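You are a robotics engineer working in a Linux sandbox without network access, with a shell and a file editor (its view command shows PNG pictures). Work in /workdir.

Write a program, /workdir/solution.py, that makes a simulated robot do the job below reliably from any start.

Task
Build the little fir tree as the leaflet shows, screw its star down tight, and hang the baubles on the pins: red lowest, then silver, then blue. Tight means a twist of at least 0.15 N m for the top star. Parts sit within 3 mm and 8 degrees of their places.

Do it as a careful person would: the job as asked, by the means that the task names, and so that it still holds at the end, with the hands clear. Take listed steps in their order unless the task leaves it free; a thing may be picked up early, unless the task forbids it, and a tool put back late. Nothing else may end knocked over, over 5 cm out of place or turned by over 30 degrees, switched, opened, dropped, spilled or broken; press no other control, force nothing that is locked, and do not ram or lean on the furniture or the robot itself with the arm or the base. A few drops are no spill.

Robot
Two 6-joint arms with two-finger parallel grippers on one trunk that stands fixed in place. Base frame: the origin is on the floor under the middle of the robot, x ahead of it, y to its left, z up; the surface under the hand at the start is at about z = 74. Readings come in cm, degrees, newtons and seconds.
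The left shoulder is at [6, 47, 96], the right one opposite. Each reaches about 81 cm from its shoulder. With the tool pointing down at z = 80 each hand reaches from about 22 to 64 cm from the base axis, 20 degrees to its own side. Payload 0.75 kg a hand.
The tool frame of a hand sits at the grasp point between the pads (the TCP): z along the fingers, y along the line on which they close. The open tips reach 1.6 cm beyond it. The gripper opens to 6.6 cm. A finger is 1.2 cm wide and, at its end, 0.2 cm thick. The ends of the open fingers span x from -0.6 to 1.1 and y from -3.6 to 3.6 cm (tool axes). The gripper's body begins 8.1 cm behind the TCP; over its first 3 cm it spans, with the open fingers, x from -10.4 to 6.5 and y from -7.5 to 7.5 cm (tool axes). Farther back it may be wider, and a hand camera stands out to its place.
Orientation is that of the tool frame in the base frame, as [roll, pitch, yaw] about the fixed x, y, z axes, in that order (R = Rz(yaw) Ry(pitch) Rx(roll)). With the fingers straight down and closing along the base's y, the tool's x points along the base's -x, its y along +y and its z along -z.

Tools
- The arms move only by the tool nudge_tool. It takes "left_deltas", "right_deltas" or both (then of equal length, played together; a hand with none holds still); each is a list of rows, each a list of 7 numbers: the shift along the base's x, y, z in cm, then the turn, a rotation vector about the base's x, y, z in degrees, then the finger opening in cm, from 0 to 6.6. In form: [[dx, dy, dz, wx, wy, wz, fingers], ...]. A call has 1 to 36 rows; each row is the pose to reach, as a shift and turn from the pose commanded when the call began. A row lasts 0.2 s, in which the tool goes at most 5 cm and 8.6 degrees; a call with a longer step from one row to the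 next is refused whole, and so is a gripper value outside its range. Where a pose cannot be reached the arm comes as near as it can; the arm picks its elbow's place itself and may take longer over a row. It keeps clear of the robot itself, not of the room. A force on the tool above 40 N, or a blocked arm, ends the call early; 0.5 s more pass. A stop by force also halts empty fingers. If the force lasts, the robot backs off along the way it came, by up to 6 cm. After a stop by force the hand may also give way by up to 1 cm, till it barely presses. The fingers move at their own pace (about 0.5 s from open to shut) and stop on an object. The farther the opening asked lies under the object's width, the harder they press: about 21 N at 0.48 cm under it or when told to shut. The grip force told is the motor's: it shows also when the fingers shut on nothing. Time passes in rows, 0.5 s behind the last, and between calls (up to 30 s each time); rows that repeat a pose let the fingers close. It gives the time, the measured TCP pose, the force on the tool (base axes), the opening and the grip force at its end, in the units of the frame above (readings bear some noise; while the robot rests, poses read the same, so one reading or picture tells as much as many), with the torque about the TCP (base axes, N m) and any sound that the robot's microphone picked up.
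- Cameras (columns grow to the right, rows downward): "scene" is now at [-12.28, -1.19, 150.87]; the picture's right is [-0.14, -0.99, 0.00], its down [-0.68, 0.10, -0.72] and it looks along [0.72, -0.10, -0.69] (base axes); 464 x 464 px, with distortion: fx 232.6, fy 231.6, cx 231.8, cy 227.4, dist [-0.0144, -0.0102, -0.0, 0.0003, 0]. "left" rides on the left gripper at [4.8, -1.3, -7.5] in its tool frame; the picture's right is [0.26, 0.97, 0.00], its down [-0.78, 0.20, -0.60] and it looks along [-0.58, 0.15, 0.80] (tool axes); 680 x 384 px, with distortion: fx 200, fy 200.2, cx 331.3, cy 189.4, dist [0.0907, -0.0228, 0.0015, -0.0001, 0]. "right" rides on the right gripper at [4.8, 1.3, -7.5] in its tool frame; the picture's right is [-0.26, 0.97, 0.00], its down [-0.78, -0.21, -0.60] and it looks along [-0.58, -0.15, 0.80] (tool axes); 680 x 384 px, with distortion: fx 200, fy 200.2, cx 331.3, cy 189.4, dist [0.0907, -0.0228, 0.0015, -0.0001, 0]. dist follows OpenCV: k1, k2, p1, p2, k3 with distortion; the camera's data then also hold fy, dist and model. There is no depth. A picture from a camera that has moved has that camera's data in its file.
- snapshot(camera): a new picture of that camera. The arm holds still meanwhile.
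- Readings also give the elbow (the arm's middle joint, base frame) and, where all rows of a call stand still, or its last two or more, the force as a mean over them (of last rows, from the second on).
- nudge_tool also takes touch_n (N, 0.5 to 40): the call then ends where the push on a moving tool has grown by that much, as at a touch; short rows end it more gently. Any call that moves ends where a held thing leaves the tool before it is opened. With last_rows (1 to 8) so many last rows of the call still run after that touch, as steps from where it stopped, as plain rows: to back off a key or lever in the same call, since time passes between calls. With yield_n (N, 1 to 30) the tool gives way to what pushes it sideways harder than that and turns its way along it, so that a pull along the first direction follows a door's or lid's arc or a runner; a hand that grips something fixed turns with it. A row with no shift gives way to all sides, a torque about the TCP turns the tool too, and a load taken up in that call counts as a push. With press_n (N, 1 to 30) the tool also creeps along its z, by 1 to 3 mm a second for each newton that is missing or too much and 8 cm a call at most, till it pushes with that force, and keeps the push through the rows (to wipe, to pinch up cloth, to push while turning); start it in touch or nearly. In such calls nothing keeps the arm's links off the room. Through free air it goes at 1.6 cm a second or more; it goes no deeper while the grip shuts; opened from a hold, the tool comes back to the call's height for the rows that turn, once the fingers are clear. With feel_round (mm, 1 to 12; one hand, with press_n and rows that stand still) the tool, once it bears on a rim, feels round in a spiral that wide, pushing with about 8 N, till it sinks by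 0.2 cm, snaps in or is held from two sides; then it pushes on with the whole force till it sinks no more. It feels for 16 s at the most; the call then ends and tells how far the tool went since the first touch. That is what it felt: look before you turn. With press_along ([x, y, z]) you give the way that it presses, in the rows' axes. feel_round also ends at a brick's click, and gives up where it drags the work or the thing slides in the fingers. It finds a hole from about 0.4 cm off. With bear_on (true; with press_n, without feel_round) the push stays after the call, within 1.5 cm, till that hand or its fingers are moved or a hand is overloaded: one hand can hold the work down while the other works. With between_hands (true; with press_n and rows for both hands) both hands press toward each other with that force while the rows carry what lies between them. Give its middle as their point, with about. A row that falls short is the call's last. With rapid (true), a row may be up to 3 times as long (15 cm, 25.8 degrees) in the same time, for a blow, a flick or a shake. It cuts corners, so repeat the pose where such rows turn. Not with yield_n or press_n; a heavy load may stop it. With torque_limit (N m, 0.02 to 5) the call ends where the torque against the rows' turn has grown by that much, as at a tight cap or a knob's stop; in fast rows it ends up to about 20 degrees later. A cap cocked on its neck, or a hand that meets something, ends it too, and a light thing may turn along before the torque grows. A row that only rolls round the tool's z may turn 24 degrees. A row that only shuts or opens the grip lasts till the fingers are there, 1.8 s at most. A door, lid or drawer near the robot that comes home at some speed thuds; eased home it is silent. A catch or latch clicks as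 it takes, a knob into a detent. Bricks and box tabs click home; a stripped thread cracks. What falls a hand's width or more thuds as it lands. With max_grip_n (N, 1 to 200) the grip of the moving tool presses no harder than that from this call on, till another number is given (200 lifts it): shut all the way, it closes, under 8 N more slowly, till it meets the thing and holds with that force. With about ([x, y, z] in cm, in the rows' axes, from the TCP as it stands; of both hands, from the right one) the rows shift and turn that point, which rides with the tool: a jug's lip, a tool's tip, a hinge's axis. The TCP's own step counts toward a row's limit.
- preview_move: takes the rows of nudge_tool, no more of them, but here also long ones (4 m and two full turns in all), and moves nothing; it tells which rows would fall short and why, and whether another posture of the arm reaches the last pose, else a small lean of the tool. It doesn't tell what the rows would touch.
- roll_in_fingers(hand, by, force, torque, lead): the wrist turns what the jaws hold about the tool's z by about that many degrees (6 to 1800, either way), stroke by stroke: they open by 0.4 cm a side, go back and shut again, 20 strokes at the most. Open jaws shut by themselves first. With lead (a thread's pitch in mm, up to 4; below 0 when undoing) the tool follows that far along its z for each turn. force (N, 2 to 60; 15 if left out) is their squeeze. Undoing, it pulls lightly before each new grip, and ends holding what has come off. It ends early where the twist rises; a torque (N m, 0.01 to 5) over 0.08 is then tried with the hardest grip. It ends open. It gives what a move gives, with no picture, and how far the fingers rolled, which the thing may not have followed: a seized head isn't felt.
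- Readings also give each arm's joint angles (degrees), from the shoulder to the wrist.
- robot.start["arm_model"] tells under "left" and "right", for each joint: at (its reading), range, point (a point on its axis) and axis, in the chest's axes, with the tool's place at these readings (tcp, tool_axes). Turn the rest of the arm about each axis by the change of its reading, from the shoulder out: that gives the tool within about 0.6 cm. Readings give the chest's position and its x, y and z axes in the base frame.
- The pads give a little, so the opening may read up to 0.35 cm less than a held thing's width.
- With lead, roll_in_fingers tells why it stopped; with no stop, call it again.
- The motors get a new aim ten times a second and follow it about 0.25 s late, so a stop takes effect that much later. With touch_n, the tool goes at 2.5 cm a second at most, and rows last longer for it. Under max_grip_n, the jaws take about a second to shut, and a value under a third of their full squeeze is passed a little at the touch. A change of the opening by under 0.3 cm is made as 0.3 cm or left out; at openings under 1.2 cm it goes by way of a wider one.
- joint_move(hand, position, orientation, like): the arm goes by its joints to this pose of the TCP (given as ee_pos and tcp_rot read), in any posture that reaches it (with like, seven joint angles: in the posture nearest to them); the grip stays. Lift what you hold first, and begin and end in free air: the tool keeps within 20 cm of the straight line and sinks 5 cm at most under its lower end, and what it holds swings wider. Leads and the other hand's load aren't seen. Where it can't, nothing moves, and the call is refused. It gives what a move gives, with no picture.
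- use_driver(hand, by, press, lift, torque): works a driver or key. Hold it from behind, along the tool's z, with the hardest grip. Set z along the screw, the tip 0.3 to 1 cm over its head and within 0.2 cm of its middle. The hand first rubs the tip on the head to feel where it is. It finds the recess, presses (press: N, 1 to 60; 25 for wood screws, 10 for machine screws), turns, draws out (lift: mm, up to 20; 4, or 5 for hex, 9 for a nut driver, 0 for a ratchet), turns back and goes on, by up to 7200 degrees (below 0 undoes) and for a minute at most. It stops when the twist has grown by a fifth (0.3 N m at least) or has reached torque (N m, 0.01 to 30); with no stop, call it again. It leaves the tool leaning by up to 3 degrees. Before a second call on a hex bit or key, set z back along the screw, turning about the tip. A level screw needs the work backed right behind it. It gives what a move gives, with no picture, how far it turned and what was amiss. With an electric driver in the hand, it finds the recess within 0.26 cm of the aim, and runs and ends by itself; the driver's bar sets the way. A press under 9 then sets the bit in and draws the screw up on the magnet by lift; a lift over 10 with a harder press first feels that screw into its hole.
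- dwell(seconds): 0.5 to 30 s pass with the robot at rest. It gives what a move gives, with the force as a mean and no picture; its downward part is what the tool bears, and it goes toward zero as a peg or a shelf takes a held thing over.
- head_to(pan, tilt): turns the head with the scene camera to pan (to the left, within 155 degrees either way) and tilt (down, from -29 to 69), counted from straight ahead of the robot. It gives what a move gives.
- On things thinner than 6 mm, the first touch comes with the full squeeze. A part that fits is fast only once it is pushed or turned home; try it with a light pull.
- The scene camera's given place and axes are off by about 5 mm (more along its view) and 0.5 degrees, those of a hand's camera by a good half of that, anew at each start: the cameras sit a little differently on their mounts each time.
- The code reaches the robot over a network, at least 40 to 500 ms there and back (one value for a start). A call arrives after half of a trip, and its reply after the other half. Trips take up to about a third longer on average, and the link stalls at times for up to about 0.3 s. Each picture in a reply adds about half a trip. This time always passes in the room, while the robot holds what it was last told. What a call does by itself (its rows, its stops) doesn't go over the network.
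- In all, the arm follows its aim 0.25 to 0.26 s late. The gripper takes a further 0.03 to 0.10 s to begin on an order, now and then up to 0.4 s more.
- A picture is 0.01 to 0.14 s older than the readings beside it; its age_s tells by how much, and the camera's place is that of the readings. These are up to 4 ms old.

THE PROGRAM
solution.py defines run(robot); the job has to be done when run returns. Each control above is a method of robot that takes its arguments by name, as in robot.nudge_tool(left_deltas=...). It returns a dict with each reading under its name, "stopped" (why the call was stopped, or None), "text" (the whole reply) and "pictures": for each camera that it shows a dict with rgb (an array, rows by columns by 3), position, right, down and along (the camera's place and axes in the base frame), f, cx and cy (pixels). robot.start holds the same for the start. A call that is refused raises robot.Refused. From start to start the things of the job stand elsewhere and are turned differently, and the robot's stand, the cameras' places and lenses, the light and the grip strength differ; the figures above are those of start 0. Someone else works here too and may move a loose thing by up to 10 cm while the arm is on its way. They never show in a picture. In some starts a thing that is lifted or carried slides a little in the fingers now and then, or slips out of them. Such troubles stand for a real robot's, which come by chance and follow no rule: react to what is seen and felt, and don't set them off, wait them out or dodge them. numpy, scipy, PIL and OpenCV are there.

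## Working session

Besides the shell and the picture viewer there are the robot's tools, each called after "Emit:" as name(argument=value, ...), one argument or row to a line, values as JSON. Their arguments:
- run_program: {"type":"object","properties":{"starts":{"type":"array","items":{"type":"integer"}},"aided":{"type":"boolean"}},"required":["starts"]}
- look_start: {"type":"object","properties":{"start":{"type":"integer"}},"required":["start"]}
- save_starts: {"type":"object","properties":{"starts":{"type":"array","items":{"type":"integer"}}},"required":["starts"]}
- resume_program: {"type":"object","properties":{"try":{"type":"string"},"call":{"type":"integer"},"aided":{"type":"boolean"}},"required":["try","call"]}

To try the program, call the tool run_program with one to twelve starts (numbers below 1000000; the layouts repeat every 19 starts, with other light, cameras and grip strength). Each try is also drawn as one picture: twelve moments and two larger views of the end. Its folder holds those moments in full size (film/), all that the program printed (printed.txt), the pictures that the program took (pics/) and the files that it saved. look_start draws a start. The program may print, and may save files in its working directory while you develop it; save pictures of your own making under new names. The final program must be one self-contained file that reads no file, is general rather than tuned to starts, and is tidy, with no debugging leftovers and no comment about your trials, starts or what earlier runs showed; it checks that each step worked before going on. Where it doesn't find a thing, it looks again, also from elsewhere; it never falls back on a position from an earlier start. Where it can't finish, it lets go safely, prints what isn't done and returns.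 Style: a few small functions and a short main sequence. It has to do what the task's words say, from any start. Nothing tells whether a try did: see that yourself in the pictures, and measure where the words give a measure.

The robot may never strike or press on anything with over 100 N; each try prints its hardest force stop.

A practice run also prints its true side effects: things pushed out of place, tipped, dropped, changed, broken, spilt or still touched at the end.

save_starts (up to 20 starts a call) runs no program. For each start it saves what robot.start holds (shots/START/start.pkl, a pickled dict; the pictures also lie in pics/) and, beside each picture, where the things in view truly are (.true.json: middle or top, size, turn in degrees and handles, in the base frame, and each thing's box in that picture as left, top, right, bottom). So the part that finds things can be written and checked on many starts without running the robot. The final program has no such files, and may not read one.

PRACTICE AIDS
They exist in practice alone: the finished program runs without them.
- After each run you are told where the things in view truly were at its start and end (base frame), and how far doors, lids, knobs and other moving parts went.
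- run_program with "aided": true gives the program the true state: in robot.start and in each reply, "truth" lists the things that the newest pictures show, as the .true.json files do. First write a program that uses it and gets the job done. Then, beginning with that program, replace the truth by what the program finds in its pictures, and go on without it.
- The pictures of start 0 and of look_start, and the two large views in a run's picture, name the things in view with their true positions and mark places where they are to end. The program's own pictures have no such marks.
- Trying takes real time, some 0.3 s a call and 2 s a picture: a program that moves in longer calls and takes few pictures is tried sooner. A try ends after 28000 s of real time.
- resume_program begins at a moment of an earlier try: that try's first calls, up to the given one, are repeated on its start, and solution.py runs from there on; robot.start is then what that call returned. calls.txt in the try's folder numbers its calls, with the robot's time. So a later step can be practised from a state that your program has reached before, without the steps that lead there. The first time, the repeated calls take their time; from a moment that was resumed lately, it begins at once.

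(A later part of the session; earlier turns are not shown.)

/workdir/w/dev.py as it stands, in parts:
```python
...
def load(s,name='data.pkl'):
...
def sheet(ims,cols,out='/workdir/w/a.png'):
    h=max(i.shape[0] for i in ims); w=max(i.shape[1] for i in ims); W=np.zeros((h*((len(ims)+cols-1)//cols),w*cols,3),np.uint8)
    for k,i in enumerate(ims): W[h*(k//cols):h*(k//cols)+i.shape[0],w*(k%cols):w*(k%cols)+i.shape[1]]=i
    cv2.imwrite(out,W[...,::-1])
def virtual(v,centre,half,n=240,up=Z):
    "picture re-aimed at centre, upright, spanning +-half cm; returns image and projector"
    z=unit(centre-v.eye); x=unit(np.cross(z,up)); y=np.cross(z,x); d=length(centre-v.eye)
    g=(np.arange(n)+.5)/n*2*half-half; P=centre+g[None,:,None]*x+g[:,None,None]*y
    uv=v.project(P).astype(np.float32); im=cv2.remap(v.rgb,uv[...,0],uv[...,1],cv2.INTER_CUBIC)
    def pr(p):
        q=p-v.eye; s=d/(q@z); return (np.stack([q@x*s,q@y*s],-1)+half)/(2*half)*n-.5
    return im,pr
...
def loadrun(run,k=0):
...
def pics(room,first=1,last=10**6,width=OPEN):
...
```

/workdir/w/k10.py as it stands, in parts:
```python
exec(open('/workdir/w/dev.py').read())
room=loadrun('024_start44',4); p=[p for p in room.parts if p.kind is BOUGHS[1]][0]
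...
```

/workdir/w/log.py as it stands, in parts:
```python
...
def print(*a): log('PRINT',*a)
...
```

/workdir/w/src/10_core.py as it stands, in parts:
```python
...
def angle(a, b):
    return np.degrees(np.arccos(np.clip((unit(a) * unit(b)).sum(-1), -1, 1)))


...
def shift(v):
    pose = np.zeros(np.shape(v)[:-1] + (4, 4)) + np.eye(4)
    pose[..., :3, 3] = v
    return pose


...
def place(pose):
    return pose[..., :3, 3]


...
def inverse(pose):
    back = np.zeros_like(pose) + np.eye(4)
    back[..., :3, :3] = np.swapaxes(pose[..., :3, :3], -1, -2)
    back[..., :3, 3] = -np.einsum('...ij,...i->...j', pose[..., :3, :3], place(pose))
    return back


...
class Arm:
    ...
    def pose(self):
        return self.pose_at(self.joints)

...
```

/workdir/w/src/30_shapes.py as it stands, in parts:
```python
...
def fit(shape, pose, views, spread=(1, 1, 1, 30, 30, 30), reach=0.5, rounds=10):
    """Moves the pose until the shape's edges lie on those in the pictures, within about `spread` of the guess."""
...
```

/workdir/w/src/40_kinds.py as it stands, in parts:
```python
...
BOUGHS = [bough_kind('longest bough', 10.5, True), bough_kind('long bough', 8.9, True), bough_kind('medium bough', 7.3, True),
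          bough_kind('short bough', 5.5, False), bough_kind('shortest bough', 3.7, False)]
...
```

```bash
cd /workdir; cat w/src/80_job.py; cat w/log.py w/x4.py w/x5.py w/dev.py w/sum.sh w/tiles.py
```

```text
# ----------------------------------------------------------------- the job

def survey(room):
    """Calibrates the arms and finds the furniture and the parts."""
    for arm in room.arms:
        arm.jump(arm.rest)
    room.stand = Part(STAND, upright(spot_pot(room)))
    room.parts = [room.stand]
    room.solids += [block([0, 120], [-90, 90], [0, TABLE + 6]), Hull(np.r_[grid([57, 99], [-45, 45], [TABLE]), grid([73, 99], [-45, 45], [102])])]
    room.keep_out = with_radius(raised(room.stand.pose, 10, 13)[:, :3, 3], 8.0)
    views = sweep(room)
    for arm in room.arms:
        park(room, *room.arms)
        room.stand.put(upright(spot_pot(room)))
        room.keep_out = with_radius(raised(room.stand.pose, 9, 12, 15, 18)[:, :3, 3], 3.0)
        views += glances(room, arm, place(room.stand.pose) + 12 * Z, 4, 19.0, 42.0)
    park(room, *room.arms)
    calibrate(room.arms, views)
    for arm in room.arms:
        balance(arm, [view for view in views if view.arm is arm])
    room.solids, room.keep_out = list(FIXTURES), np.zeros((0, 4))
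    map_furniture(room, views)
    refit_tree(room, views[-8:])
    add_found(room, room.floor_near(0 * X, 99), views, POSSIBLE)
    LOG.views = views


def move_stand(room):
    """Sets the stand where both arms reach the whole tree."""
    stand, target = room.stand, WorkSpot(room, STAND)
    for part in room.on(None):
        if ball_gap(part.balls, with_radius(between(place(stand.pose), [36, 3, TABLE], 1.0), 7.5)) < 0:
            put_aside(room, part)
    find_tree(room, room.arms[1])
    stand.put(upright(place(stand.pose), target.YAW + wrap(heading(stand.pose[:3, 0]) - target.YAW, 90)))
    park(room, *room.arms)
    arm = min(room.arms, key=lambda arm: cost_of(plan_move, room, arm, stand, target)[1])
    views = look_at_tree(room, arm)
    take(room, arm, stand, STAND.grip, plan_move(room, arm, stand, target)[0], views)
    try:
        arm.line(shift(2.5 * Z) @ arm.pose_at(arm.goal), step=1.2)
        arm.line(*plan_way(room, arm, stand, target)[0] @ inverse(stand.seat), step=1.0)
    finally:
        let_go(stand, target, None)
        stand.put(upright([*place(stand.pose)[:2], TABLE], heading(stand.pose[:3, 0])))
    look_at_tree(room, arm)


def sink(part, pose, enough):
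    """Lowers the part towards this pose, wiggling it where it catches; tells whether it got below the height `enough`."""
    arm, phase = part.base, np.linspace(0, 4 * np.pi, 17)
    swing = np.c_[np.cos(phase), np.sin(phase), np.zeros((17, 3)), 20 * np.sin(1.5 * phase)]
    arm.line(pose @ inverse(part.seat), step=0.4)
    for size in (0.1, 0.18, 0.26, 0.34):
        if part.pose[2, 3] > enough:
            if part.pose[2, 3] - part.kind.rise < TABLE + POST - 0.4:
                arm.grip(0, force=6)    # a light grip lets the part line up with the post
            arm.line(*moved(pose, size * swing) @ inverse(part.seat), pose @ inverse(part.seat))
    return part.pose[2, 3] < enough


def slide_on(room, target):
    """Fetches the next part and slides it down the post."""
    part = fetch(room, target)
    arm = part.base
    look_at_tree(room, arm)
    way = present(room, part, target)
    top, end = way[0, 2, 3] - 1.5, way[-1, 2, 3]
    shoulder = top - (STUD - POST) - 1.2
    stops = top - 1.2, *np.linspace(shoulder, min(shoulder, end), 1 + int(max(shoulder - end + 2.4, 0) / 2.5))
    with way_back(arm, way[0] @ inverse(part.seat)):
        for stop in stops:
            if not sink(part, shift((stop - end) * Z) @ way[-1], max(stop + 0.6, top - target.entry + 0.25)):
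                break
        if part.pose[2, 3] > top - 0.6 or length((place(part.pose) - place(room.stand.pose))[:2]) > 0.55:
            raise Trouble(f'the {part.kind.name} does not go onto the post')
    arm.line(arm.pose)
    let_go(part, target, room.stand)


def height_on_post(room, target, views):
    """Finds the part on the post; returns how far above its seat it is, or None if it isn't there."""
    part, seat = target.part, place(room.stand.pose @ target.seat)
    poses = raised(shift(seat - place(part.pose)) @ part.pose, *np.arange(0, target.entry, 0.15))
    pose = poses[np.argmax(part.kind.shown(poses, views, 1) + 0.05 * (np.arange(len(poses)) == 0))]
    part.put(fit(part.kind.shape, pose, views, (0.2, 0.2, 0.3, 3, 3, 5), reach=0.3), room.stand)
    return part.pose[2, 3] - seat[2] if part.kind.shown(part.pose, views) > 0.33 else None


def stack(room, target):
    """Puts the next part on the post and checks its seat."""
    if not target.part:
        slide_on(room, target)
    part, arm = target.part, target.arm
    views = glances(room, arm, place(room.stand.pose @ target.seat), rise=35.0)
    height = height_on_post(room, target, views)
    if height is None or height > 0.3:
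        views = find_tree(room, arm) + glances(room, arm, place(room.stand.pose @ target.seat), rise=35.0)
        height = height_on_post(room, target, views)
    if height is None:
        target.part = None
        search_round(room, part)
        raise Trouble(f'the {part.kind.name} is not on the post')
    if height > 0.3:
        take(room, arm, part, target.grip, target.grasp, views)
        target.part = None
        arm.line(shift((target.entry + 1.5 - height) * Z) @ arm.pose_at(arm.goal), step=0.8)
        raise Trouble(f'the {part.kind.name} stuck on the post')
    part.seat = upright(place(target.seat), heading(part.seat[:3, 0]))
    room.stacked.append(part)


# ---------------------------------------------------------------- the star

TIGHT_TWIST = 0.21      # N m as read, which includes the wrist's own friction
LAST_ROLL = 150


def start_star(room, target):
    """Fetches the star, dabs it about until the stud is in its hole, and gives it a first turn."""
    star = fetch(room, target)
    arm = star.base
    look_at_tree(room, arm, STUD - 1)
    present(room, star, target)
    views = second_opinion(room, star, place(room.stand.pose) + (STUD + 1) * Z, rise=15.0)
    if views:
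        refit_tree(room, views)
    tip = upright(place(room.stand.pose) + (STUD + STAR_FOOT) * Z, heading(star.pose[:3, 0]))
    grasp = inverse(star.seat)
    with way_back(arm, arm.pose):
        for offset in np.r_[[0 * X], circle(0.13, 0, 6), [0 * X], circle(0.26, 0, 12)]:
            arm.line(*raised(shift(offset) @ tip, 0.5, 0.2, -0.75) @ grasp, step=0.25)
            if star.pose[2, 3] < tip[2, 3] - 0.35:
                break
            arm.line(shift(offset + 0.5 * Z) @ tip @ grasp, step=0.4)
        else:
            raise Trouble('the star does not go onto the stud')
    try:
        arm.line(*upright([*place(star.pose)[:2], tip[2, 3] - 1.25], heading(tip[:3, 0]) + target.TURNS) @ grasp)
        arm.line(arm.pose)
    finally:
        let_go(star, target, room.stand)


def look_at_star(room, star):
    """Finds the star on the tree with the nearer arm. Returns that arm, its views, and the star's height above its seat or None."""
    for _ in range(2):
        arm = min(room.arms, key=lambda arm: length(arm.shoulder - place(star.pose)))
        park(room, arm.partner)
        views = look_at_tree(room, arm, STUD)
        seat = place(room.stand.pose) + (POT + 2 * sum(kind.rise for kind in STACK) + STAR_FOOT) * Z
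        poses = raised(upright(seat, np.arange(0, 180, 4)), 0, 0.25, 0.5).reshape(-1, 4, 4)
        pose = fit(STAR.shape, poses[STAR.shown(poses, views, 1).argmax()], views, (0.2, 0.2, 0.3, 1, 1, 5), reach=0.3)
        LOG.score = STAR.shown(pose, views)
        if STAR.shown(pose, views) > 0.35:
            star.put(upright(place(pose), heading(pose[:3, 0])), room.stand)
            return arm, views, pose[2, 3] - seat[2]
    return arm, views, None


def screw(arm, star):
    """Turns the held star down, half a turn at a time, until it resists. Pressing keeps the stand from turning too soon."""
    axis, grasp = shift(place(star.pose)), shift(-place(star.pose)) @ arm.pose
    start, end = 0.0, arm.roll(arm.pose) - LAST_ROLL

    def turned(yaw, press=0.0):
        return shift(-press * Z) @ axis @ spin(2, yaw) @ grasp

    def resists(yaw):
        arm.line(turned(yaw, 1.0))
        return arm.torque[2] > TIGHT_TWIST

    for _ in range(14):
        for yaw in np.linspace(start, end, int((start - end) / 20) + 2):
            if resists(yaw) and resists(yaw - 8):
                return
        axis, start = shift(-0.05 * Z) @ axis, end + 180
        arm.line(turned(end), step=0.5)
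        arm.grip(OPEN)
        arm.line(*turned(np.linspace(end, start, 7)))
        close_on(arm, star, BY_PLATE)
    raise Trouble('the star does not get tight')


@contextlib.contextmanager
def holding_star(room, target, arm, views):
    """Holds the star that is on the tree, with the wrist ready for a clockwise turn."""
    star, grasps = target.part, BY_PLATE.grasps(np.array([[0, 0, 0, 0.5], [0.5, 0, 0, 0.5]]))
    take(room, arm, star, BY_PLATE, grasps[np.abs(arm.roll(star.pose @ grasps) + 70).argmin()], views)
    try:
        yield
        arm.line(arm.pose)
    finally:
        let_go(star, target, room.stand)


def crown(room, target):
    """Screws the star down tight and checks its seat."""
    if not target.part:
        start_star(room, target)
    star = target.part
    arm, views, height = look_at_star(room, star)
    if height is None:
        target.part = None
        search_round(room, star)
        raise Trouble('the star is not on the stud')
    with holding_star(room, target, arm, views):
        screw(arm, star)
    height = look_at_star(room, star)[2]
    if height is None or height > 0.25:
        raise Trouble('the star is not down on the top bough')


def turn_tree(room, top, degrees):
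    """Turns the whole tree clockwise by its tight star."""
    while degrees > 10:
        arm, views, _ = look_at_star(room, top.part)
        with holding_star(room, top, arm, views):
            axis, before = shift(place(top.part.pose)), room.stand.pose
            stroke = min(degrees, LAST_ROLL - arm.roll(arm.pose))
            arm.line(*axis @ spin(2, np.linspace(0, -stroke, 12)) @ inverse(axis) @ arm.pose, step=0.8)
            room.stand.put(before @ spin(2, -stroke))
        look_at_tree(room, arm, 12)
        degrees -= stroke


# ------------------------------------------------------------- the baubles

def refit_pin(room, target, views):
    """Corrects the tree's pose from views of the target's pin; tells whether they show it."""
    bough = target.bough
    shape = bough.kind.shape[length(carry(bough.pose, bough.kind.shape[:, :3]) - place(target.root)) < 5]
    shifts = shift(grid(*3 * [np.linspace(-0.5, 0.5, 5)]))
    guess = best_of(shape, shifts[:, None] @ bough.pose @ spin(2, np.arange(-12, 12.1, 1.5)), views, 1)
    pose = fit(shape, guess, views, (0.3, 0.3, 0.3, 0.3, 0.3, 2), reach=0.25)
    LOG.score = evidence(shape, pose, views)[0]
    found = evidence(shape, pose, views)[0] > 0.25
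    if found:
        room.stand.put(pose @ inverse(bough.seat))
    return found


def look_at_pin(room, arm, target, drop=0.0):
    """Measures the pin's place with the arm that is to work on it; returns the views."""
    for _ in range(2):
        views = glances(room, arm, place(target.root) - drop * Z, rise=35.0)
        if refit_pin(room, target, views):
            return views
        find_tree(room, arm)
    raise Trouble('the pin is not to be seen')


def easiest_turn(room, target):
    """Chooses the pin; returns by how much the tree should turn so that the next bauble is easily hung there."""
    part = loose_parts(room, target.kind)[0]
    arm, start, options = nearer_arm(room, place(part.pose)), room.stand.pose, []
    target.choose_end(arm)
    facing = heading(target.root[:3, 0]) - heading(arm.shoulder - place(start))
    for degrees in np.r_[0, np.sort((facing + np.array([-55, -10, 30])) % 360)]:
        room.stand.put(start @ spin(2, -degrees))
        options.append((cost_of(plan_move, room, arm, part, target)[1] + 0.3 * (degrees > 0), degrees))
        if options[-1][0] < 1.2:
            break
    room.stand.put(start)
    return min(options)[1]


def hang_on(room, target, top):
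    """Fetches a bauble and slips its ring over the pin."""
    if not room.held():
        turn_tree(room, top, easiest_turn(room, target))
    part = fetch(room, target)
    arm = part.base
    views = look_at_pin(room, arm, target)
    present(room, part, target)
    refit_pin(room, target, views + second_opinion(room, part, place(part.pose @ shift(RING * Z)), rise=35.0))
    way = present(room, part, target)
    with way_back(arm, arm.pose):
        arm.line(*way[1:3] @ inverse(part.seat), step=0.4)
        feel(arm, part)
        if length(place(inverse(target.root) @ part.pose @ shift(RING * Z))[1:]) > 0.7:
            raise Trouble(f'the ring of the {part.kind.name} missed the pin')
        arm.line(way[3] @ inverse(part.seat), step=0.4)
    let_go(part, target, room.stand)


def hangs(room, target, views):
    part, spots = target.part, carry(target.root, between(0 * X, 1.6 * X, 0.2)) - (RING + 0.5) * Z
    poses = upright(spots[:, None], heading(target.root[:3, 0]) + np.arange(-60, 61, 15)).reshape(-1, 4, 4)
    pose = fit(part.kind.shape, poses[part.kind.shown(poses, views, 1).argmax()], views, (0.3, 0.3, 0.3, 8, 8, 20), reach=0.3)
    part.put(pose, room.stand)
    LOG.score = merit(part.kind, pose, views)
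    return merit(part.kind, pose, views) > 0.25


def decorate(room, target, top):
    """Hangs a bauble on the pin, if it has none, and checks that it is there."""
    if not target.part:
        hang_on(room, target, top)
    arm = nearer_arm(room, place(target.root))
    park(room, arm.partner)
    if not hangs(room, target, look_at_pin(room, arm, target, drop=1.2)):
        part, target.part = target.part, None
        search_round(room, part)
        raise Trouble(f'the {target.kind.name} does not hang on its pin')


# ------------------------------------------------------- the main sequence

def recover(room):
    """Notes what has slipped out of the fingers."""
    for arm in room.arms:
        for part in room.on(arm):
            arm.grip(0)
            if arm.width < 0.3:
                arm.grip(OPEN)
                part.put(part.pose)
                search_round(room, part)


def attempt(room, step, *arguments, tries=8):
    """Does a step of the job, again if need be; tells whether it worked."""
    for _ in range(tries):
        try:
            step(room, *arguments)
            return True
        except (Trouble, ValueError, room.robot.Refused) as trouble:
            print(trouble)
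            recover(room)
    return False


def stand_back(room):
    """Lays down what the hands still hold and takes them clear."""
    for arm in room.arms:
        for part in room.on(arm):
            attempt(room, lay_down, part, tries=2)
        attempt(room, park, arm, tries=2)


def job(room):
    """The steps in their order, each as its words, its function and that function's arguments."""
    top, pins = OnStud(room, STAR), [OnPin(room, tier) for tier in (0, 0, 1, 1, 2, 2)]
    return [('find the parts', survey), ('set the stand within reach', move_stand),
            *[(f'put the {kind.name} on the post', stack, OnPost(room, level)) for level, kind in enumerate(STACK)],
            ('screw the star down', crown, top),
            *[(f'hang a {pin.kind.name}', decorate, pin, top) for pin in pins],
            *[(f'check a {pin.kind.name}', decorate, pin, top) for pin in pins]]


def run(robot):
    room = Room(robot)
    steps = job(room)
    while steps and attempt(room, *steps[0][1:]):
        steps.pop(0)
    stand_back(room)
    print('Not done: ' + ', '.join(step[0] for step in steps) if steps else 'The tree is built and decorated.')


import time,traceback,pickle
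warnings.simplefilter('ignore')
np.set_printoptions(precision=2, suppress=True, linewidth=200)
class LOG: f=None; n=0; t=0; calls=0; room=None; truth=None; tiles=[]; sheets=0
def log(*a):
    if not LOG.f: LOG.f=open('log.txt','w')
    builtins.print(f'{LOG.calls} {LOG.t:.0f}s',*a,file=LOG.f,flush=True)
def _virtual(v,centre,half,n=200):
    z=unit(centre-v.eye); x=unit(v.pose[:3,0]-z*(v.pose[:3,0]@z)); y=np.cross(z,x); d=length(centre-v.eye)
    g=(np.arange(n)+.5)/n*2*half-half; P=centre+g[None,:,None]*x+g[:,None,None]*y
    uv=v.project(P).astype(np.float32); im=cv2.remap(v.rgb,uv[...,0],uv[...,1],cv2.INTER_CUBIC)
    def pr(p):
        q=p-v.eye; s=d/(q@z); return (np.stack([q@x*s,q@y*s],-1)+half)/(2*half)*n-.5
    return im,pr
def tile(v,items,centre,half,label):
    im,pr=_virtual(v,centre,half)
    for shape,pose in items:
        p,_,_,w=outline(shape,pose,v.eye)
        for u in pr(p[w>0]):
            if np.all(abs(u)<5000): cv2.circle(im,(int(round(u[0]*8)),int(round(u[1]*8))),6,(255,0,255),-1,cv2.LINE_AA,3)
    cv2.putText(im,f'{LOG.calls} {label}',(2,12),0,.4,(255,255,0)); LOG.tiles.append(im)
def dump():
    if LOG.tiles: np.savez_compressed('tiles.npz',t=np.array([cv2.imencode('.jpg',t)[1] for t in LOG.tiles],object))
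def state():
    room=LOG.room; idx=lambda b: None if b is None else 'stand' if b is room.stand else b.side
    return dict(call=LOG.calls,start=getattr(LOG,'start',None) or {k:room.robot.start[k] if k!='pictures' else {c:{a:b for a,b in p.items() if a!='rgb'} for c,p in room.robot.start[k].items()} for k in ('arm_model','chest position','pictures')},parts=[(p.kind.name,idx(p.base),p.seat) for p in room.parts],front=room.front,steps=[h.hull.points for h in room.steps],solids=[h.hull.points for h in room.solids],
      arms=[{k:getattr(a,k) for k in ('gains','offsets','mount','given_mount','level','aim','goal','exact','opening')} for a in room.arms])
STATES=[]
def mark(name): STATES.append((name,state())); log('MARK',name,'cpu %.0f'%time.process_time()); dump(); pickle.dump(STATES,open('states.pkl','wb'))
def restore(robot,S):
    class R: start=dict(robot.start,**S['start'])
    R.start['pictures']={c:dict(p) for c,p in S['start']['pictures'].items()}
    room=Room(R); room.robot=robot; room.front=S['front']; room.steps=[Hull(p) for p in S['steps']]; room.solids=[Hull(p) for p in S['solids']]
    for a,d in zip(room.arms,S['arms']): a.robot=robot; a.__dict__.update(d)
    room.parts=[Part(KINDS[n],T) for n,b,T in S['parts']]; room.stand=[p for p in room.parts if p.kind is STAND][0]
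    for p,(n,b,T) in zip(room.parts,S['parts']): p.base={None:None,'stand':room.stand,'left':room.arms[0],'right':room.arms[1]}[b]
    room.stacked=sorted((p for p in room.on(room.stand) if p.kind in STACK),key=lambda p:p.seat[2,3])
    for p in room.parts: p.lay=p.pose
    LOG.room=room; LOG.calls=S['call']; LOG.start=S['start']; return room
KINDS={k.name:k for k in KIT+[STAND]}
class Spy:
    def __init__(s,r): s.r=r; s.start=r.start; s.Refused=r.Refused
    def __getattr__(s,k):
        def f(**kw):
            r=getattr(s.r,k)(**kw); LOG.calls+=1; LOG.t=r.get('time',LOG.t); LOG.last=r
            t=r.get('truth')
            if t: LOG.truth=t.get('things',[]) if isinstance(t,dict) else t
            txt=[l for l in r['text'].split('\n') if any(w in l.lower() for w in ('sound','heard','thud','click','crack','short'))]
            if r['stopped'] or txt: log('  !!',k,r['stopped'],txt)
            return r
        return f
def spy(name,before=None,after=None):
    f=globals()[name]
    def g(*a,**k):
        b=before(*a,**k) if before else None
        r=f(*a,**k)
        if after: after(r,b,*a,**k)
        return r
    globals()[name]=g
def _refit(r,b,part,views):
    log('refit',part.kind.name,r,'%.2f'%merit(part.kind,part.pose,views),place(part.pose),difference(part.pose,b)); tile(views[-1],[(part.kind.shape,part.pose)],place(part.pose),3+part.kind.reach*.8,'fit')
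spy('refit',lambda part,views:part.pose,_refit)
def _held(r,b,part,views):
    log('held',part.kind.name,len(views),'%.2f'%merit(part.kind,part.seat,views),difference(part.seat,b)); tile(views[-1],[(part.kind.shape,part.seat)],place(part.seat),3+part.kind.reach*.3,'held')
spy('refit_held',lambda part,views:part.seat,_held)
def _tree(r,b,room,views):
    log('tree',r,LOG.score,place(room.stand.pose),'%.1f'%heading(room.stand.pose[:3,0]),difference(room.stand.pose,b)[[0,1,2,5]]); tile(views[-1],[(tree_kind(room).shape,room.stand.pose)],place(room.stand.pose)+15.5*Z,6,'tree')
spy('refit_tree',lambda room,views:room.stand.pose,_tree)
def _pm(r,b,room,arm,part,target): log('plan',part.kind.name,arm.side,'cost %.2f'%r[1],'pitch %.0f'%(90-angle((part.pose@r[0])[:3,2],-Z)))
spy('plan_move',None,_pm)
def lag(arm): return place(arm.pose) - place(arm.pose_at(arm.goal))
spy('close_on',None,lambda r,b,arm,part,grip:log('closed',part.kind.name,arm.side,arm.width,lag(arm)))
spy('plan_way',None,lambda r,b,room,arm,part,target:log('way cost %.2f'%r[1]))
spy('spot_pot',None,lambda r,b,room:log('pot',r))
spy('sink',lambda *a:LOG.calls,lambda r,b,part,pose,enough:(LOG.calls-b>1 or not r) and log('  WIGGLES',LOG.calls-b-1,r,pose[2,3]-TABLE-part.kind.rise,lag(part.base)))
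def _h(r,b,room,target,views): part=target.part; log('height',r and round(r,2),'%.2f'%part.kind.shown(part.pose,views),difference(part.seat,target.seat)); tile(views[-1],[(part.kind.shape,part.pose)],place(part.pose),3,'seat')
spy('height_on_post',None,_h)
def _b(r,b,room,target,views): log('bough',r,'%.2f'%LOG.score,difference(target.bough.pose,b)); [tile(v,[(target.bough.kind.shape,target.bough.pose)],place(target.root),3,'pin') for v in views]
spy('refit_pin',lambda room,target,views:target.bough.pose,_b)
def _g(r,b,room,target,views): part=target.part; log('hangs',r,'%.2f'%LOG.score,(inverse(target.root)@part.pose@shift(RING*Z))[:3,3]); tile(views[-1],[(part.kind.shape,part.pose)],place(part.pose)+Z,3.5,'hangs')
spy('hangs',None,_g)
spy('add_found',lambda room,*a:len(room.parts),lambda r,b,room,*a:log('found',len(room.parts),[(p.kind.name,place(p.pose).round(1).tolist()) for p in room.parts[b:]] if b>1 else ''))
spy('hand_over',lambda *a:log('handover'))
def _s(r,b,room,star): log('star height',r[2] and round(r[2],2),'%.2f'%LOG.score,place(star.seat)); tile(r[1][-1],[(STAR.shape,star.pose)],place(star.pose)-Z,3.5,'star')
spy('look_at_star',None,_s)
def _cc(r,b,part,views):
    log('cross',r[0].eye-views[0].eye,'%.2f'%part.kind.shown(part.pose,r))
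    for v in r: tile(v,[(part.kind.shape,part.pose)],place(part.pose)+part.pose[:3,2]*(part.kind in BAUBLES),3.5,'cross')
spy('cross_check',None,_cc)
spy('let_go',lambda part,target,base:log('let go',part.kind.name,part.base.side,'lag',lag(part.base),'f',part.base.force,place(inverse(target.root)@part.pose@shift(RING*Z)) if hasattr(target,'root') else ''))
spy('screw',lambda *a:LOG.calls,lambda r,b,arm,star:log('screwed',LOG.calls-b,'tq',arm.torque,difference(arm.pose,arm.pose_at(arm.goal))))
spy('turn_tree',lambda room,top,d:heading(room.stand.pose[:3,0]),lambda r,b,room,top,d:d>10 and log('turned by %.0f asked %.0f'%((b-heading(room.stand.pose[:3,0]))%360,d)))
def _att(r,b,room,step,*a,**k):
    LOG.room=room; LOG.steps=getattr(LOG,'steps',0)+1
    if step not in (park,lay_down): mark(f'{LOG.steps}{"" if r else " FAILED"} {step.__name__} {a[0].kind.name if a else ""}'.strip())
spy('attempt',lambda room,*a,**k:setattr(LOG,'room',room),_att)
def print(*a): log('PRINT',*a)
import builtins
def guarded(f):
    def run(robot):
        try: f(Spy(robot))
        except Exception: log(traceback.format_exc()); builtins.print(traceback.format_exc()[-400:])
        dump()
    return run
run=guarded(run)
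@guarded
def run(robot):
    room=restore(robot,dict(pickle.load(open('/workdir/runs/019_start22/states.pkl','rb')))['done9']); LOG.calls=423
    room.stand.put(room.stand.pose@spin(2,-3))
    for p in room.on(room.stand):
        if p.kind is BOUGHS[4]: p.seat=p.seat@spin(2,3)
    for p in room.parts: p.lay=p.pose
    steps=job(room)[12:]
    while steps and attempt(room,*steps[0][1:],tries=4): steps.pop(0)
    stand_back(room)
import pickle,time,glob,sys,os
for f in sorted(glob.glob('/workdir/w/src/*.py')): exec(compile(open(f).read(),f,'exec'))
np.set_printoptions(precision=2, suppress=True, linewidth=200)
warnings.simplefilter('ignore')
class Fake: pass
def load(s,name='data.pkl'):
    f=sorted(glob.glob(f'/workdir/runs/*_start{s}/{name}'))[-1]; D=pickle.load(open(f,'rb'))
    rb=Fake(); rb.start=D.get('start') or pickle.load(open(f'/workdir/shots/{s}/start.pkl','rb'))
    arms=[Arm(rb,'left'),Arm(rb,'right')]
    arms[0].partner,arms[1].partner=arms[::-1]
    for a,(o,m) in zip(arms,D['cal']): a.offsets,a.mount=o,m
    views=[]
    for e in D['log']:
        a=arms[e['arm']=='right']; a.width=e['width']; a.partner.joints,a.partner.width=e['other'],e['ow']; v=View(e['pic'],a); v.tag=e['tag']; v.e=e; views.append(v)
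    return D,arms,views
def sheet(ims,cols,out='/workdir/w/a.png'):
    h=max(i.shape[0] for i in ims); w=max(i.shape[1] for i in ims); W=np.zeros((h*((len(ims)+cols-1)//cols),w*cols,3),np.uint8)
    for k,i in enumerate(ims): W[h*(k//cols):h*(k//cols)+i.shape[0],w*(k%cols):w*(k%cols)+i.shape[1]]=i
    cv2.imwrite(out,W[...,::-1])
def virtual(v,centre,half,n=240,up=Z):
    "picture re-aimed at centre, upright, spanning +-half cm; returns image and projector"
    z=unit(centre-v.eye); x=unit(np.cross(z,up)); y=np.cross(z,x); d=length(centre-v.eye)
    g=(np.arange(n)+.5)/n*2*half-half; P=centre+g[None,:,None]*x+g[:,None,None]*y
    uv=v.project(P).astype(np.float32); im=cv2.remap(v.rgb,uv[...,0],uv[...,1],cv2.INTER_CUBIC)
    def pr(p):
        q=p-v.eye; s=d/(q@z); return (np.stack([q@x*s,q@y*s],-1)+half)/(2*half)*n-.5
    return im,pr
def dots(im,uv,c=(255,0,255),r=1):
    for u in np.reshape(uv,(-1,2)): 
        if np.all(abs(u)<5000): cv2.circle(im,(int(round(u[0]*8)),int(round(u[1]*8))),int(r*8),c,-1,cv2.LINE_AA,3)

def show(shape,pose,v,half=3,n=264,label=None):
    im,pr=virtual(v,place(pose),half,n); p,_,_,w=outline(shape,pose,v.eye); dots(im,pr(p[w>0]),r=.9)
    if label: cv2.putText(im,label,(2,12),0,.42,(255,255,0))
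    return im
def near(views,c,n=4,far=40):
    return sorted([v for v in views if v.sees(c) and length(v.eye-c)<far],key=lambda v:length(v.eye-c))[:n]
import json
KINDS={k.name:k for k in KIT+[STAND]}
class LOG: pass
def loadrun(run,k=0):
    "room at mark k (name or index) of a run"
    ST=pickle.load(open(os.path.join('/workdir/runs',run,'states.pkl'),'rb')); S=ST[k][1] if isinstance(k,int) else dict(ST)[k]
    rb=Fake(); rb.start=dict(pickle.load(open('/workdir/shots/0/start.pkl','rb')),**S['start'])
    room=Room(rb); room.front=S['front']; room.steps=[Hull(p) for p in S['steps']]; room.solids=[Hull(p) for p in S['solids']]
    for a,d in zip(room.arms,S['arms']): a.__dict__.update(d); a.joints=a.goal
    room.parts=[Part(KINDS[n],T) for n,b,T in S['parts']]; room.stand=room.parts[0]
    for p,(n,b,T) in zip(room.parts,S['parts']): p.base={None:None,'stand':room.stand,'left':room.arms[0],'right':room.arms[1]}[b]
    room.stacked=sorted((p for p in room.on(room.stand) if p.kind in STACK),key=lambda p:p.seat[2,3])
    room.run=run; room.call=S['call']; return room
def pics(room,first=1,last=10**6,width=OPEN):
    "hand views of the run (partner at rest)"
    V=[]
    N=[int(l.split()[0]) for l in open(f'/workdir/runs/{room.run}/calls.txt') if 'snapshot' in l]
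    F=sorted((f for f in glob.glob(f'/workdir/runs/{room.run}/pics/*.json') if 'true' not in f),key=lambda f:int(os.path.basename(f).split('_')[0]))
    for n,f in zip(N[::-1],F[::-1]):
        c=os.path.basename(f)[:-5].split('_')[1]
        if c=='scene' or not first<=int(n)<=last: continue
        p=json.load(open(f)); p['rgb']=cv2.imread(f[:-4]+'png')[...,::-1].copy(); a=room.arms[c=='right']; a.width=width; j=a.partner.joints; a.partner.joints=a.partner.solve(a.partner.rest); v=View(p,a); a.partner.joints=j; v.n=int(n); V.insert(0,v)
    return V
#!/bin/bash
# summary of runs: troubles only
for d in /workdir/runs/$1*; do echo "== $(basename $d) $(grep MARK $d/log.txt | tail -1)"; grep -E "PRINT|!!|WIGGLES|Error|False" $d/log.txt | cut -c1-${2:-130} | head -${3:-16}; done
"tiles.py rundir [first [last]] -> w/a.png"
import sys,numpy as np,cv2,glob
T=[]
for a in sys.argv[1:]:
    d,*r=a.split(':'); t=list(np.load(glob.glob(f'/workdir/runs/{d}*/tiles.npz')[0] if '_' not in d else f'/workdir/runs/{d}/tiles.npz',allow_pickle=True)['t'])
    T+=t[int(r[0]) if r and r[0] else 0:int(r[1]) if len(r)>1 and r[1] else None]
T=[cv2.imdecode(np.asarray(t,np.uint8),1) for t in T]; c=min(7,len(T)); W=np.zeros((200*((len(T)+c-1)//c),200*c,3),np.uint8)
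for k,t in enumerate(T): W[200*(k//c):200*(k//c)+200,200*(k%c):200*(k%c)+200]=t
cv2.imwrite('/workdir/w/a.png',W[...,::-1]); print(len(T))
```

```bash
cd /workdir; cut -c1-190 runs/025_start38/log.txt | sed -n 1,140p
```

```text
3 3s pot [46.  -7.6 74. ]
58 81s pot [46.  -7.6 74. ]
70 115s pot [37.2 -3.6 74. ]
79 138s tree True [0.28 0.3 ] [38.22 -3.59 74.01] 0.0 [1.02 0.01 0.01 0.01]
79 138s found 18 
79 138s MARK 1 survey cpu 61
80 138s pot [37.2 -3.6 74. ]
87 184s tree True [0.49 0.5 ] [38.15 -3.63 74.03] 0.0 [ 0.95 -0.03  0.03  0.02]
87 184s tree True [0.65 0.65] [38.17 -3.62 74.02] 35.0 [ 0.02  0.01 -0.02 -0.05]
89 194s plan stand left cost 5.77 pitch 62
89 194s plan stand right cost 5.79 pitch 70
93 203s tree True [0.6 0.6] [38.15 -3.73 74.  ] -55.1 [-0.02 -0.11 -0.01 -0.06]
93 203s plan stand left cost 5.81 pitch 66
97 211s closed stand left 0.9 [-0.06  0.07 -0.1 ]
98 212s way cost 5.75
99 216s let go stand left lag [0.27 0.22 0.04] f [-0.5  3.8  9.9] 
105 226s tree True [0.63 0.63] [30.69  0.77 74.03] -30.0 [-0.07 -0.03  0.03 -0.  ]
105 226s MARK 2 move_stand cpu 66
110 240s refit sleeve True 0.63 [ 62.09 -41.2   75.45] [ 0.    0.01 -0.02  0.04  0.28 -0.17]
110 240s plan sleeve right cost 0.97 pitch 63
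115 257s closed sleeve right 2.85 [-0.09 -0.08 -0.01]
117 259s held sleeve 1 0.38 [ 0.18 -0.   -0.   -0.03  0.73  0.06]
117 259s way cost 0.03
121 268s held sleeve 2 0.53 [-0.02 -0.    0.13  0.    0.51  0.  ]
121 268s tree True [0.6 0.6] [30.67  0.87 74.13] -30.0 [-0.02  0.1   0.1   0.  ]
121 268s way cost 0.03
123 271s held sleeve 1 0.48 [-0.01  0.01  0.1  -0.02 -0.49  0.05]
133 288s let go sleeve right lag [ 0.    0.   -0.01] f [ 0.9  1.4 -0.2] 
139 296s height -0.04 0.61 [  -0.03   -0.04   -0.04   -0.56    0.44 -128.46]
139 296s MARK 3 stack sleeve cpu 69
144 308s refit longest bough True 0.67 [44.35 21.21 76.08] [ 0.02 -0.   -0.   -0.16  0.48  0.05]
144 308s refit medium bough True 0.66 [38.88 20.59 76.07] [ 0.03 -0.01 -0.02 -0.39  0.25  0.03]
144 308s refit short bough True 0.61 [49.81 21.78 76.07] [ 0.05 -0.05 -0.06 -0.57  0.4  -0.17]
144 308s plan longest bough left cost 0.81 pitch 48
148 317s closed longest bough left 2.91 [ 0.08 -0.03 -0.06]
150 318s held longest bough 1 0.33 [-0.04 -0.   -0.08  0.02 -0.04  0.04]
150 318s way cost 0.37
154 326s held longest bough 2 0.11 [ 0.16  0.02  0.11  0.15  0.17 -0.05]
154 326s tree True [0.39 0.39] [30.71  0.74 74.05] -30.0 [ 0.04 -0.14 -0.08  0.03]
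154 326s way cost 0.29
156 331s held longest bough 1 0.21 [ 0.1  -0.02  0.25 -0.39 -0.    0.24]
164 344s let go longest bough left lag [-0.01  0.05 -0.08] f [ 0.4  0.4 -0.7] 
171 364s height -0.13 0.61 [ -0.01   0.03  -0.13   0.36  -0.19 179.31]
171 364s MARK 4 stack longest bough cpu 75
176 375s refit bead True 0.67 [ 49.52 -24.11  75.72] [ 0.03  0.03 -0.02  0.73 -0.86 -0.  ]
176 375s plan bead right cost 0.97 pitch 56
180 386s closed bead right 2.39 [ 0.15 -0.14 -0.06]
182 387s held bead 1 0.63 [-0.2   0.01  0.03  0.13  0.58 -0.09]
182 387s way cost 0.08
186 396s held bead 2 0.57 [ 0.17 -0.01 -0.2  -0.24  0.53  0.16]
186 396s tree True [0.53 0.53 0.53] [30.65  0.9  74.  ] -30.5 [-0.05  0.16 -0.04 -0.58]
186 396s way cost 0.12
188 402s held bead 1 0.51 [-0.11 -0.    0.07 -0.02 -0.55  0.01]
196 415s let go bead right lag [-0.01 -0.02 -0.08] f [-0.2  0.8 -0.5] 
202 427s height 0.05 0.63 [  0.04   0.     0.05   0.12   0.59 114.2 ]
202 427s MARK 5 stack bead cpu 80
207 440s refit long bough True 0.69 [57.   25.4  75.99] [ 0.01  0.05  0.1  -0.2   0.65  0.17]
211 454s refit long bough True 0.68 [56.98 25.4  75.9 ] [-0.02  0.   -0.1  -0.04 -0.11 -0.19]
211 454s plan long bough left cost 0.57 pitch 84
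217 465s PRINT the left hand missed the long bough
221 470s refit long bough False 0.18 [56.98 25.4  75.9 ] [0. 0. 0. 0. 0. 0.]
231 495s found 17 []
231 495s PRINT the long bough is not where it was
284 580s found 17 []
284 580s PRINT no long bough was in sight
338 679s found 17 []
338 679s PRINT no long bough was in sight
392 778s found 17 []
392 778s PRINT no long bough was in sight
446 876s found 17 []
446 876s PRINT no long bough was in sight
500 974s found 17 []
500 974s PRINT no long bough was in sight
554 1070s found 17 []
554 1070s PRINT no long bough was in sight
554 1070s MARK 6 FAILED stack long bough cpu 232
555 1095s PRINT Not done: put the long bough on the post, put the bead on the post, put the medium bough on the post, put the bead on the post, put the short bough on the post, put the bead 
```

```bash
cd /workdir; awk '$1>=560 && $1<=760' runs/025_start43/log.txt | cut -c1-190 | head -70; ls runs/025_start43 runs/025_start38
```

```text
564 1331s held red bauble 3 0.57 [0.04 0.01 0.02 1.45 0.29 0.54]
564 1331s cross [0.05 0.   0.17] 0.66
565 1337s bough True 0.75 [ 0.01 -0.02  0.01 -0.   -0.    0.05]
565 1337s way cost 0.11
567 1340s held red bauble 1 0.53 [ 0.05 -0.   -0.12 -2.64 -0.71 -0.97]
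570 1344s held red bauble 1 0.49 [-0.01  0.    0.04  0.78  0.32  0.02]
571 1346s let go red bauble right lag [-0.03 -0.08 -0.08] f [-2.7 -3.  -0.1] [ 0.71 -0.07 -0.34]
577 1361s bough True 0.76 [-0.01 -0.03  0.02  0.   -0.   -0.18]
577 1361s hangs True 0.44 [-0.1  -0.01 -0.37]
577 1361s MARK 14 decorate red bauble cpu 149
577 1361s plan red bauble right cost 1.90 pitch 78
577 1361s plan red bauble right cost 2.29 pitch 80
583 1385s tree True [0.52 0.52 0.52] [36.1   5.21 73.9 ] -53.5 [ 0.   -0.06 -0.12 -0.57]
583 1385s star height 0.01 0.74 [-0.05  0.05 21.56]
587 1398s closed star left 0.7 [-0.04 -0.07  0.13]
590 1414s let go star left lag [-0.  0.  0.] f [ 0.7 -0.3 -2.6] 
597 1434s tree True [0.4  0.4  0.57] [36.32  5.3  73.97] 119.2 [0.22 0.1  0.07 6.22]
597 1434s turned by 188 asked 194
602 1449s refit red bauble True 0.74 [ 64.64 -34.4   75.27] [-0.06 -0.01  0.07  1.94  0.37 -0.49]
602 1449s plan red bauble right cost 1.46 pitch 83
606 1457s closed red bauble right 2.42 [ 0.1  -0.15 -0.07]
608 1459s held red bauble 1 0.53 [-0.31  0.01  0.01 -0.81  1.87  0.69]
608 1459s way cost 0.53
612 1470s held red bauble 2 0.65 [-0.03  0.    0.1   1.53 -0.47 -0.18]
612 1470s bough True 0.70 [-0.18 -0.11  0.11  0.   -0.    1.18]
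612 1470s way cost 0.51
614 1478s held red bauble 1 0.49 [-0.06  0.    0.03 -0.89 -0.62 -2.25]
620 1492s held red bauble 3 0.45 [-0.15  0.    0.04 -1.95  1.53 -3.61]
620 1492s cross [ 0.06  0.11 -0.05] 0.43
621 1498s bough True 0.68 [ 0.26  0.24 -0.06  0.01  0.01 -1.66]
621 1498s way cost 0.52
623 1501s held red bauble 1 0.51 [ 0.24  0.01 -0.21  8.11  2.92 -0.52]
623 1501s way cost 0.44
625 1504s held red bauble 1 0.49 [-0.04  0.    0.05 -0.22 -0.16  0.51]
628 1508s held red bauble 1 0.43 [ 0.09 -0.   -0.03  0.75 -1.48  0.61]
629 1510s let go red bauble right lag [ 0.09 -0.15  0.01] f [ 3.2  1.7 -2. ] [ 0.87  0.01 -0.3 ]
635 1524s bough True 0.54 [ 0.51  0.27 -0.26  0.    0.    0.21]
635 1524s hangs False 0.25 [-0.11 -0.05 -0.59]
646 1553s found 17 []
646 1553s PRINT the red bauble does not hang on its pin
700 1648s found 17 []
700 1648s PRINT no red bauble was in sight
754 1743s found 17 []
754 1743s PRINT no red bauble was in sight
runs/025_start38:
calls.txt
film
film.png
log.txt
pics
printed.txt
solution.py
states.pkl
tiles.npz

runs/025_start43:
calls.txt
film
film.png
log.txt
pics
printed.txt
solution.py
states.pkl
tiles.npz
```

```bash
cd /workdir; export OMP_NUM_THREADS=1 OPENBLAS_NUM_THREADS=1; cat > w/t20.py <<'E'
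exec(open('/workdir/w/dev.py').read())
room=loadrun('025_start38',4)
V=pics(room,203,232)
print([v.n for v in V])
p=[p for p in room.parts if p.kind is BOUGHS[1]][0]
ims=[]
for v in V:
    im,pr=virtual(v,place(p.pose),12,330); cv2.putText(im,str(v.n),(2,12),0,.5,(255,255,0)); ims.append(im)
sheet(ims,5)
E
python w/t20.py; sed -n 212,220p runs/025_start38/calls.txt | cut -c1-300
```

```text
[205, 207, 209, 211, 213, 219, 221, 223, 225, 227, 229, 231]
212 457.9 s nudge_tool
213 457.9 s snapshot
214 460.5 s nudge_tool
215 461.9 s nudge_tool
216 463.0 s nudge_tool
217 465.2 s nudge_tool
218 467.1 s nudge_tool
219 467.1 s snapshot
220 470.4 s nudge_tool
```

View /workdir/w/a.png

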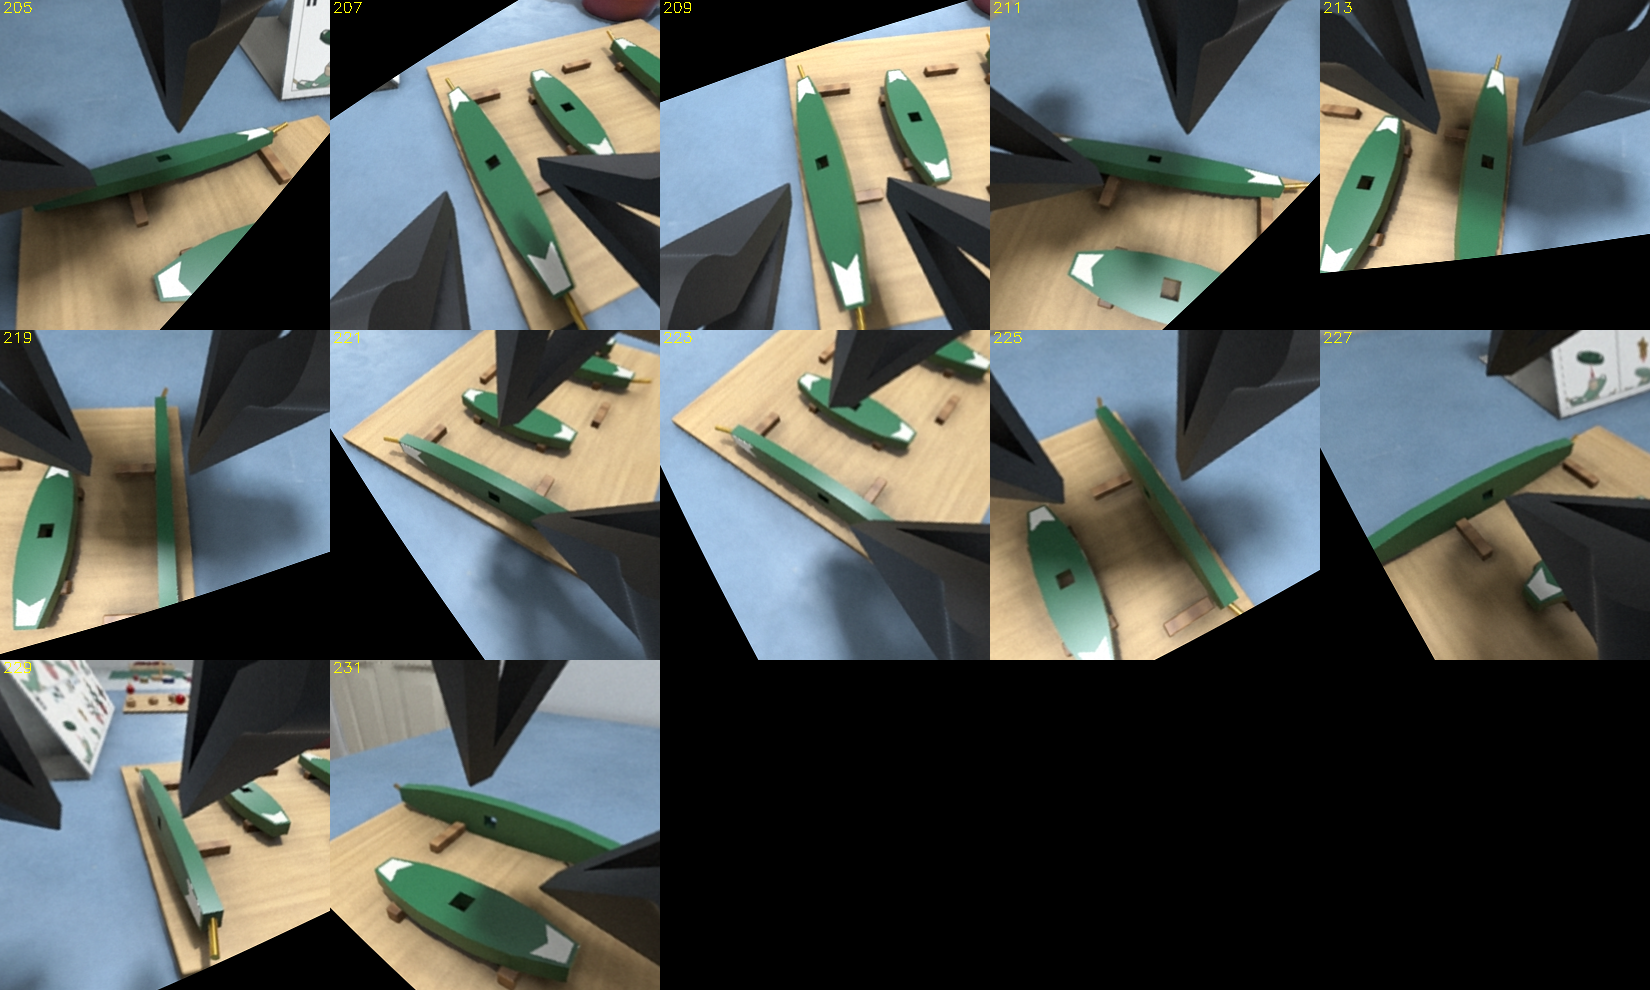

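```bash
cd /workdir; export OMP_NUM_THREADS=1 OPENBLAS_NUM_THREADS=1; cat > w/t21.py <<'E'
exec(open('/workdir/w/dev.py').read())
room=loadrun('025_start38',4)
V=pics(room,203,232)
p=[p for p in room.parts if p.kind is BOUGHS[1]][0]
P=fit(p.kind.shape,p.pose,V[:5])
print(P)
v=V[4]; T=v.pose@inverse(room.arms[0].mount); print(T); print(inverse(P)@T@shift(6*Z))
for r in sorted(glob.glob('/workdir/runs/02[45]*')+glob.glob('/workdir/runs/01[89]*')):
    try: rm=loadrun(os.path.basename(r),0)
    except Exception as e: continue
    print(os.path.basename(r),[(q.kind.name[:8],place(q.pose).round(1).tolist(),round(float(np.degrees(np.arcsin(q.pose[2,0]))),0),round(float(np.degrees(np.arcsin(q.pose[2,1]))),0)) for q in rm.parts if q.kind in BOUGHS and (angle(q.pose[:3,2],Z)>3 or abs(q.pose[2,3]-76.1)>0.25)])
for s in range(19):
    f=glob.glob(f'/workdir/w/found{s}.pkl')[0]; F=pickle.load(open(f,'rb'))
    try: print(s,[(n[:8],place(T).round(1).tolist(),round(float(np.degrees(np.arcsin(T[2,0]))),0),round(float(np.degrees(np.arcsin(T[2,1]))),0)) for n,T in F if 'bough' in n and (angle(T[:3,2],Z)>3 or abs(T[2,3]-76.1)>0.25)])
    except Exception as e: print(s,e,type(F)); break
E
python w/t21.py; awk '$1>=200 && $1<=260' runs/024_start38/log.txt | cut -c1-170
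```

```text
[[-0.15 -0.89  0.43 56.99]
 [ 0.99 -0.14  0.04 25.39]
 [ 0.02  0.43  0.9  75.94]
 [ 0.    0.    0.    1.  ]]
[[ 0.1  -0.99 -0.01 56.85]
 [-0.99 -0.1   0.11 25.04]
 [-0.11 -0.   -0.99 82.46]
 [ 0.    0.    0.    1.  ]]
[[-0.99  0.05  0.09  0.34]
 [ 0.    0.9  -0.43  0.36]
 [-0.1  -0.43 -0.9   0.43]
 [ 0.    0.    0.    1.  ]]
018_start19 [('long bou', [57.0, 25.3, 75.9], -1.0, -26.0)]
018_start20 []
018_start25 [('long bou', [60.7, 39.0, 74.9], -0.0, -21.0)]
018_start37 [('long bou', [57.1, 38.3, 75.7], -6.0, -17.0)]
019_start19 [('long bou', [57.0, 25.3, 75.9], -1.0, -25.0)]
019_start20 []
019_start22 [('medium b', [38.6, 43.2, 75.8], -6.0, 1.0)]
019_start25 [('long bou', [60.7, 38.9, 74.9], -0.0, -21.0)]
019_start26 [('long bou', [59.1, 41.3, 75.4], 0.0, -1.0)]
019_start29 [('long bou', [60.5, 42.6, 75.1], 3.0, 13.0)]
019_start31 []
019_start37 [('long bou', [57.1, 38.4, 75.7], 6.0, 17.0)]
024_start38 [('long bou', [57.0, 25.4, 75.9], 1.0, 26.0)]
024_start39 []
024_start41 [('medium b', [38.6, 43.1, 75.9], -6.0, 1.0)]
024_start42 [('medium b', [40.1, 41.1, 75.9], -6.0, 1.0), ('long bou', [60.0, 31.5, 75.2], 0.0, 0.0)]
024_start44 [('long bou', [60.7, 38.9, 75.1], 0.0, 21.0)]
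024_start48 [('long bou', [60.5, 42.8, 75.1], -4.0, -13.0)]
025_start38 [('long bou', [57.0, 25.4, 75.9], 1.0, 25.0)]
025_start40 []
025_start43 [('long bou', [58.8, 37.2, 75.1], 4.0, -9.0)]
025_start44 [('long bou', [60.7, 39.0, 75.0], 0.0, 21.0)]
025_start45 [('short bo', [49.7, 33.4, 76.1], 0.0, 7.0), ('long bou', [59.1, 41.2, 75.3], 0.0, -1.0)]
025_start46 [('long bou', [59.5, 37.5, 75.1], 1.0, -1.0)]
025_start47 []
025_start48 [('short bo', [50.0, 39.9, 76.1], -0.0, 3.0), ('long bou', [60.4, 42.9, 75.0], 3.0, 13.0)]
0 not enough values to unpack (expected 2, got 1) <class 'dict'>
202 422s let go bead right lag [ 0.   -0.01 -0.02] f [-1.6 -0.9 -0.1] 
208 430s height 0.03 0.66 [ -0.05   0.06   0.03  -0.73   0.38 173.36]
208 430s MARK 5 stack bead cpu 73
213 443s refit long bough True 0.69 [56.97 25.42 76.03] [-0.    0.05  0.09 -0.07  0.16  0.18]
217 456s refit long bough True 0.68 [56.98 25.42 76.03] [ 0.01  0.   -0.    0.02  0.29  0.02]
217 456s plan long bough left cost 0.51 pitch 85
221 465s closed long bough left 2.98 [-0.07 -0.14 -0.03]
223 466s held long bough 1 0.49 [-0.05  0.01 -0.21 -0.11  1.31  0.46]
223 466s way cost 0.04
225 471s held long bough 1 0.52 [-0.17  0.01  0.21 -0.21 -0.96  0.47]
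227 474s let go long bough left lag [ 0.09 -0.01  0.02] f [-0.4  0.   1.6] 
229 477s PRINT there was no room to pick the long bough up
233 482s refit long bough True 0.67 [42.45 48.2  74.48] [  0.07   0.22  -1.   -27.16  -3.65  -2.43]
233 482s plan long bough left cost 1.23 pitch 85
237 490s closed long bough left 2.91 [ 0.07 -0.06  0.03]
239 491s held long bough 1 0.51 [ 0.15  0.01 -0.01  0.08  0.44 -0.1 ]
239 491s way cost 0.42
243 499s held long bough 2 0.58 [-0.06 -0.01  0.08 -0.08 -0.39  0.13]
243 499s tree True [0.41 0.41] [30.92 -0.13 73.98] -30.8 [-0.05 -0.08 -0.05 -0.31]
243 499s way cost 0.40
245 506s held long bough 1 0.48 [ 0.01  0.01 -0.09  0.1   0.41 -0.12]
252 516s let go long bough left lag [-0.03  0.05 -0.1 ] f [ 1.8 -4.5 -0.3] 
259 543s height 0.0 0.57 [  -0.03   -0.      0.     -0.5     0.32 -179.61]
259 543s MARK 6 stack long bough cpu 87
```

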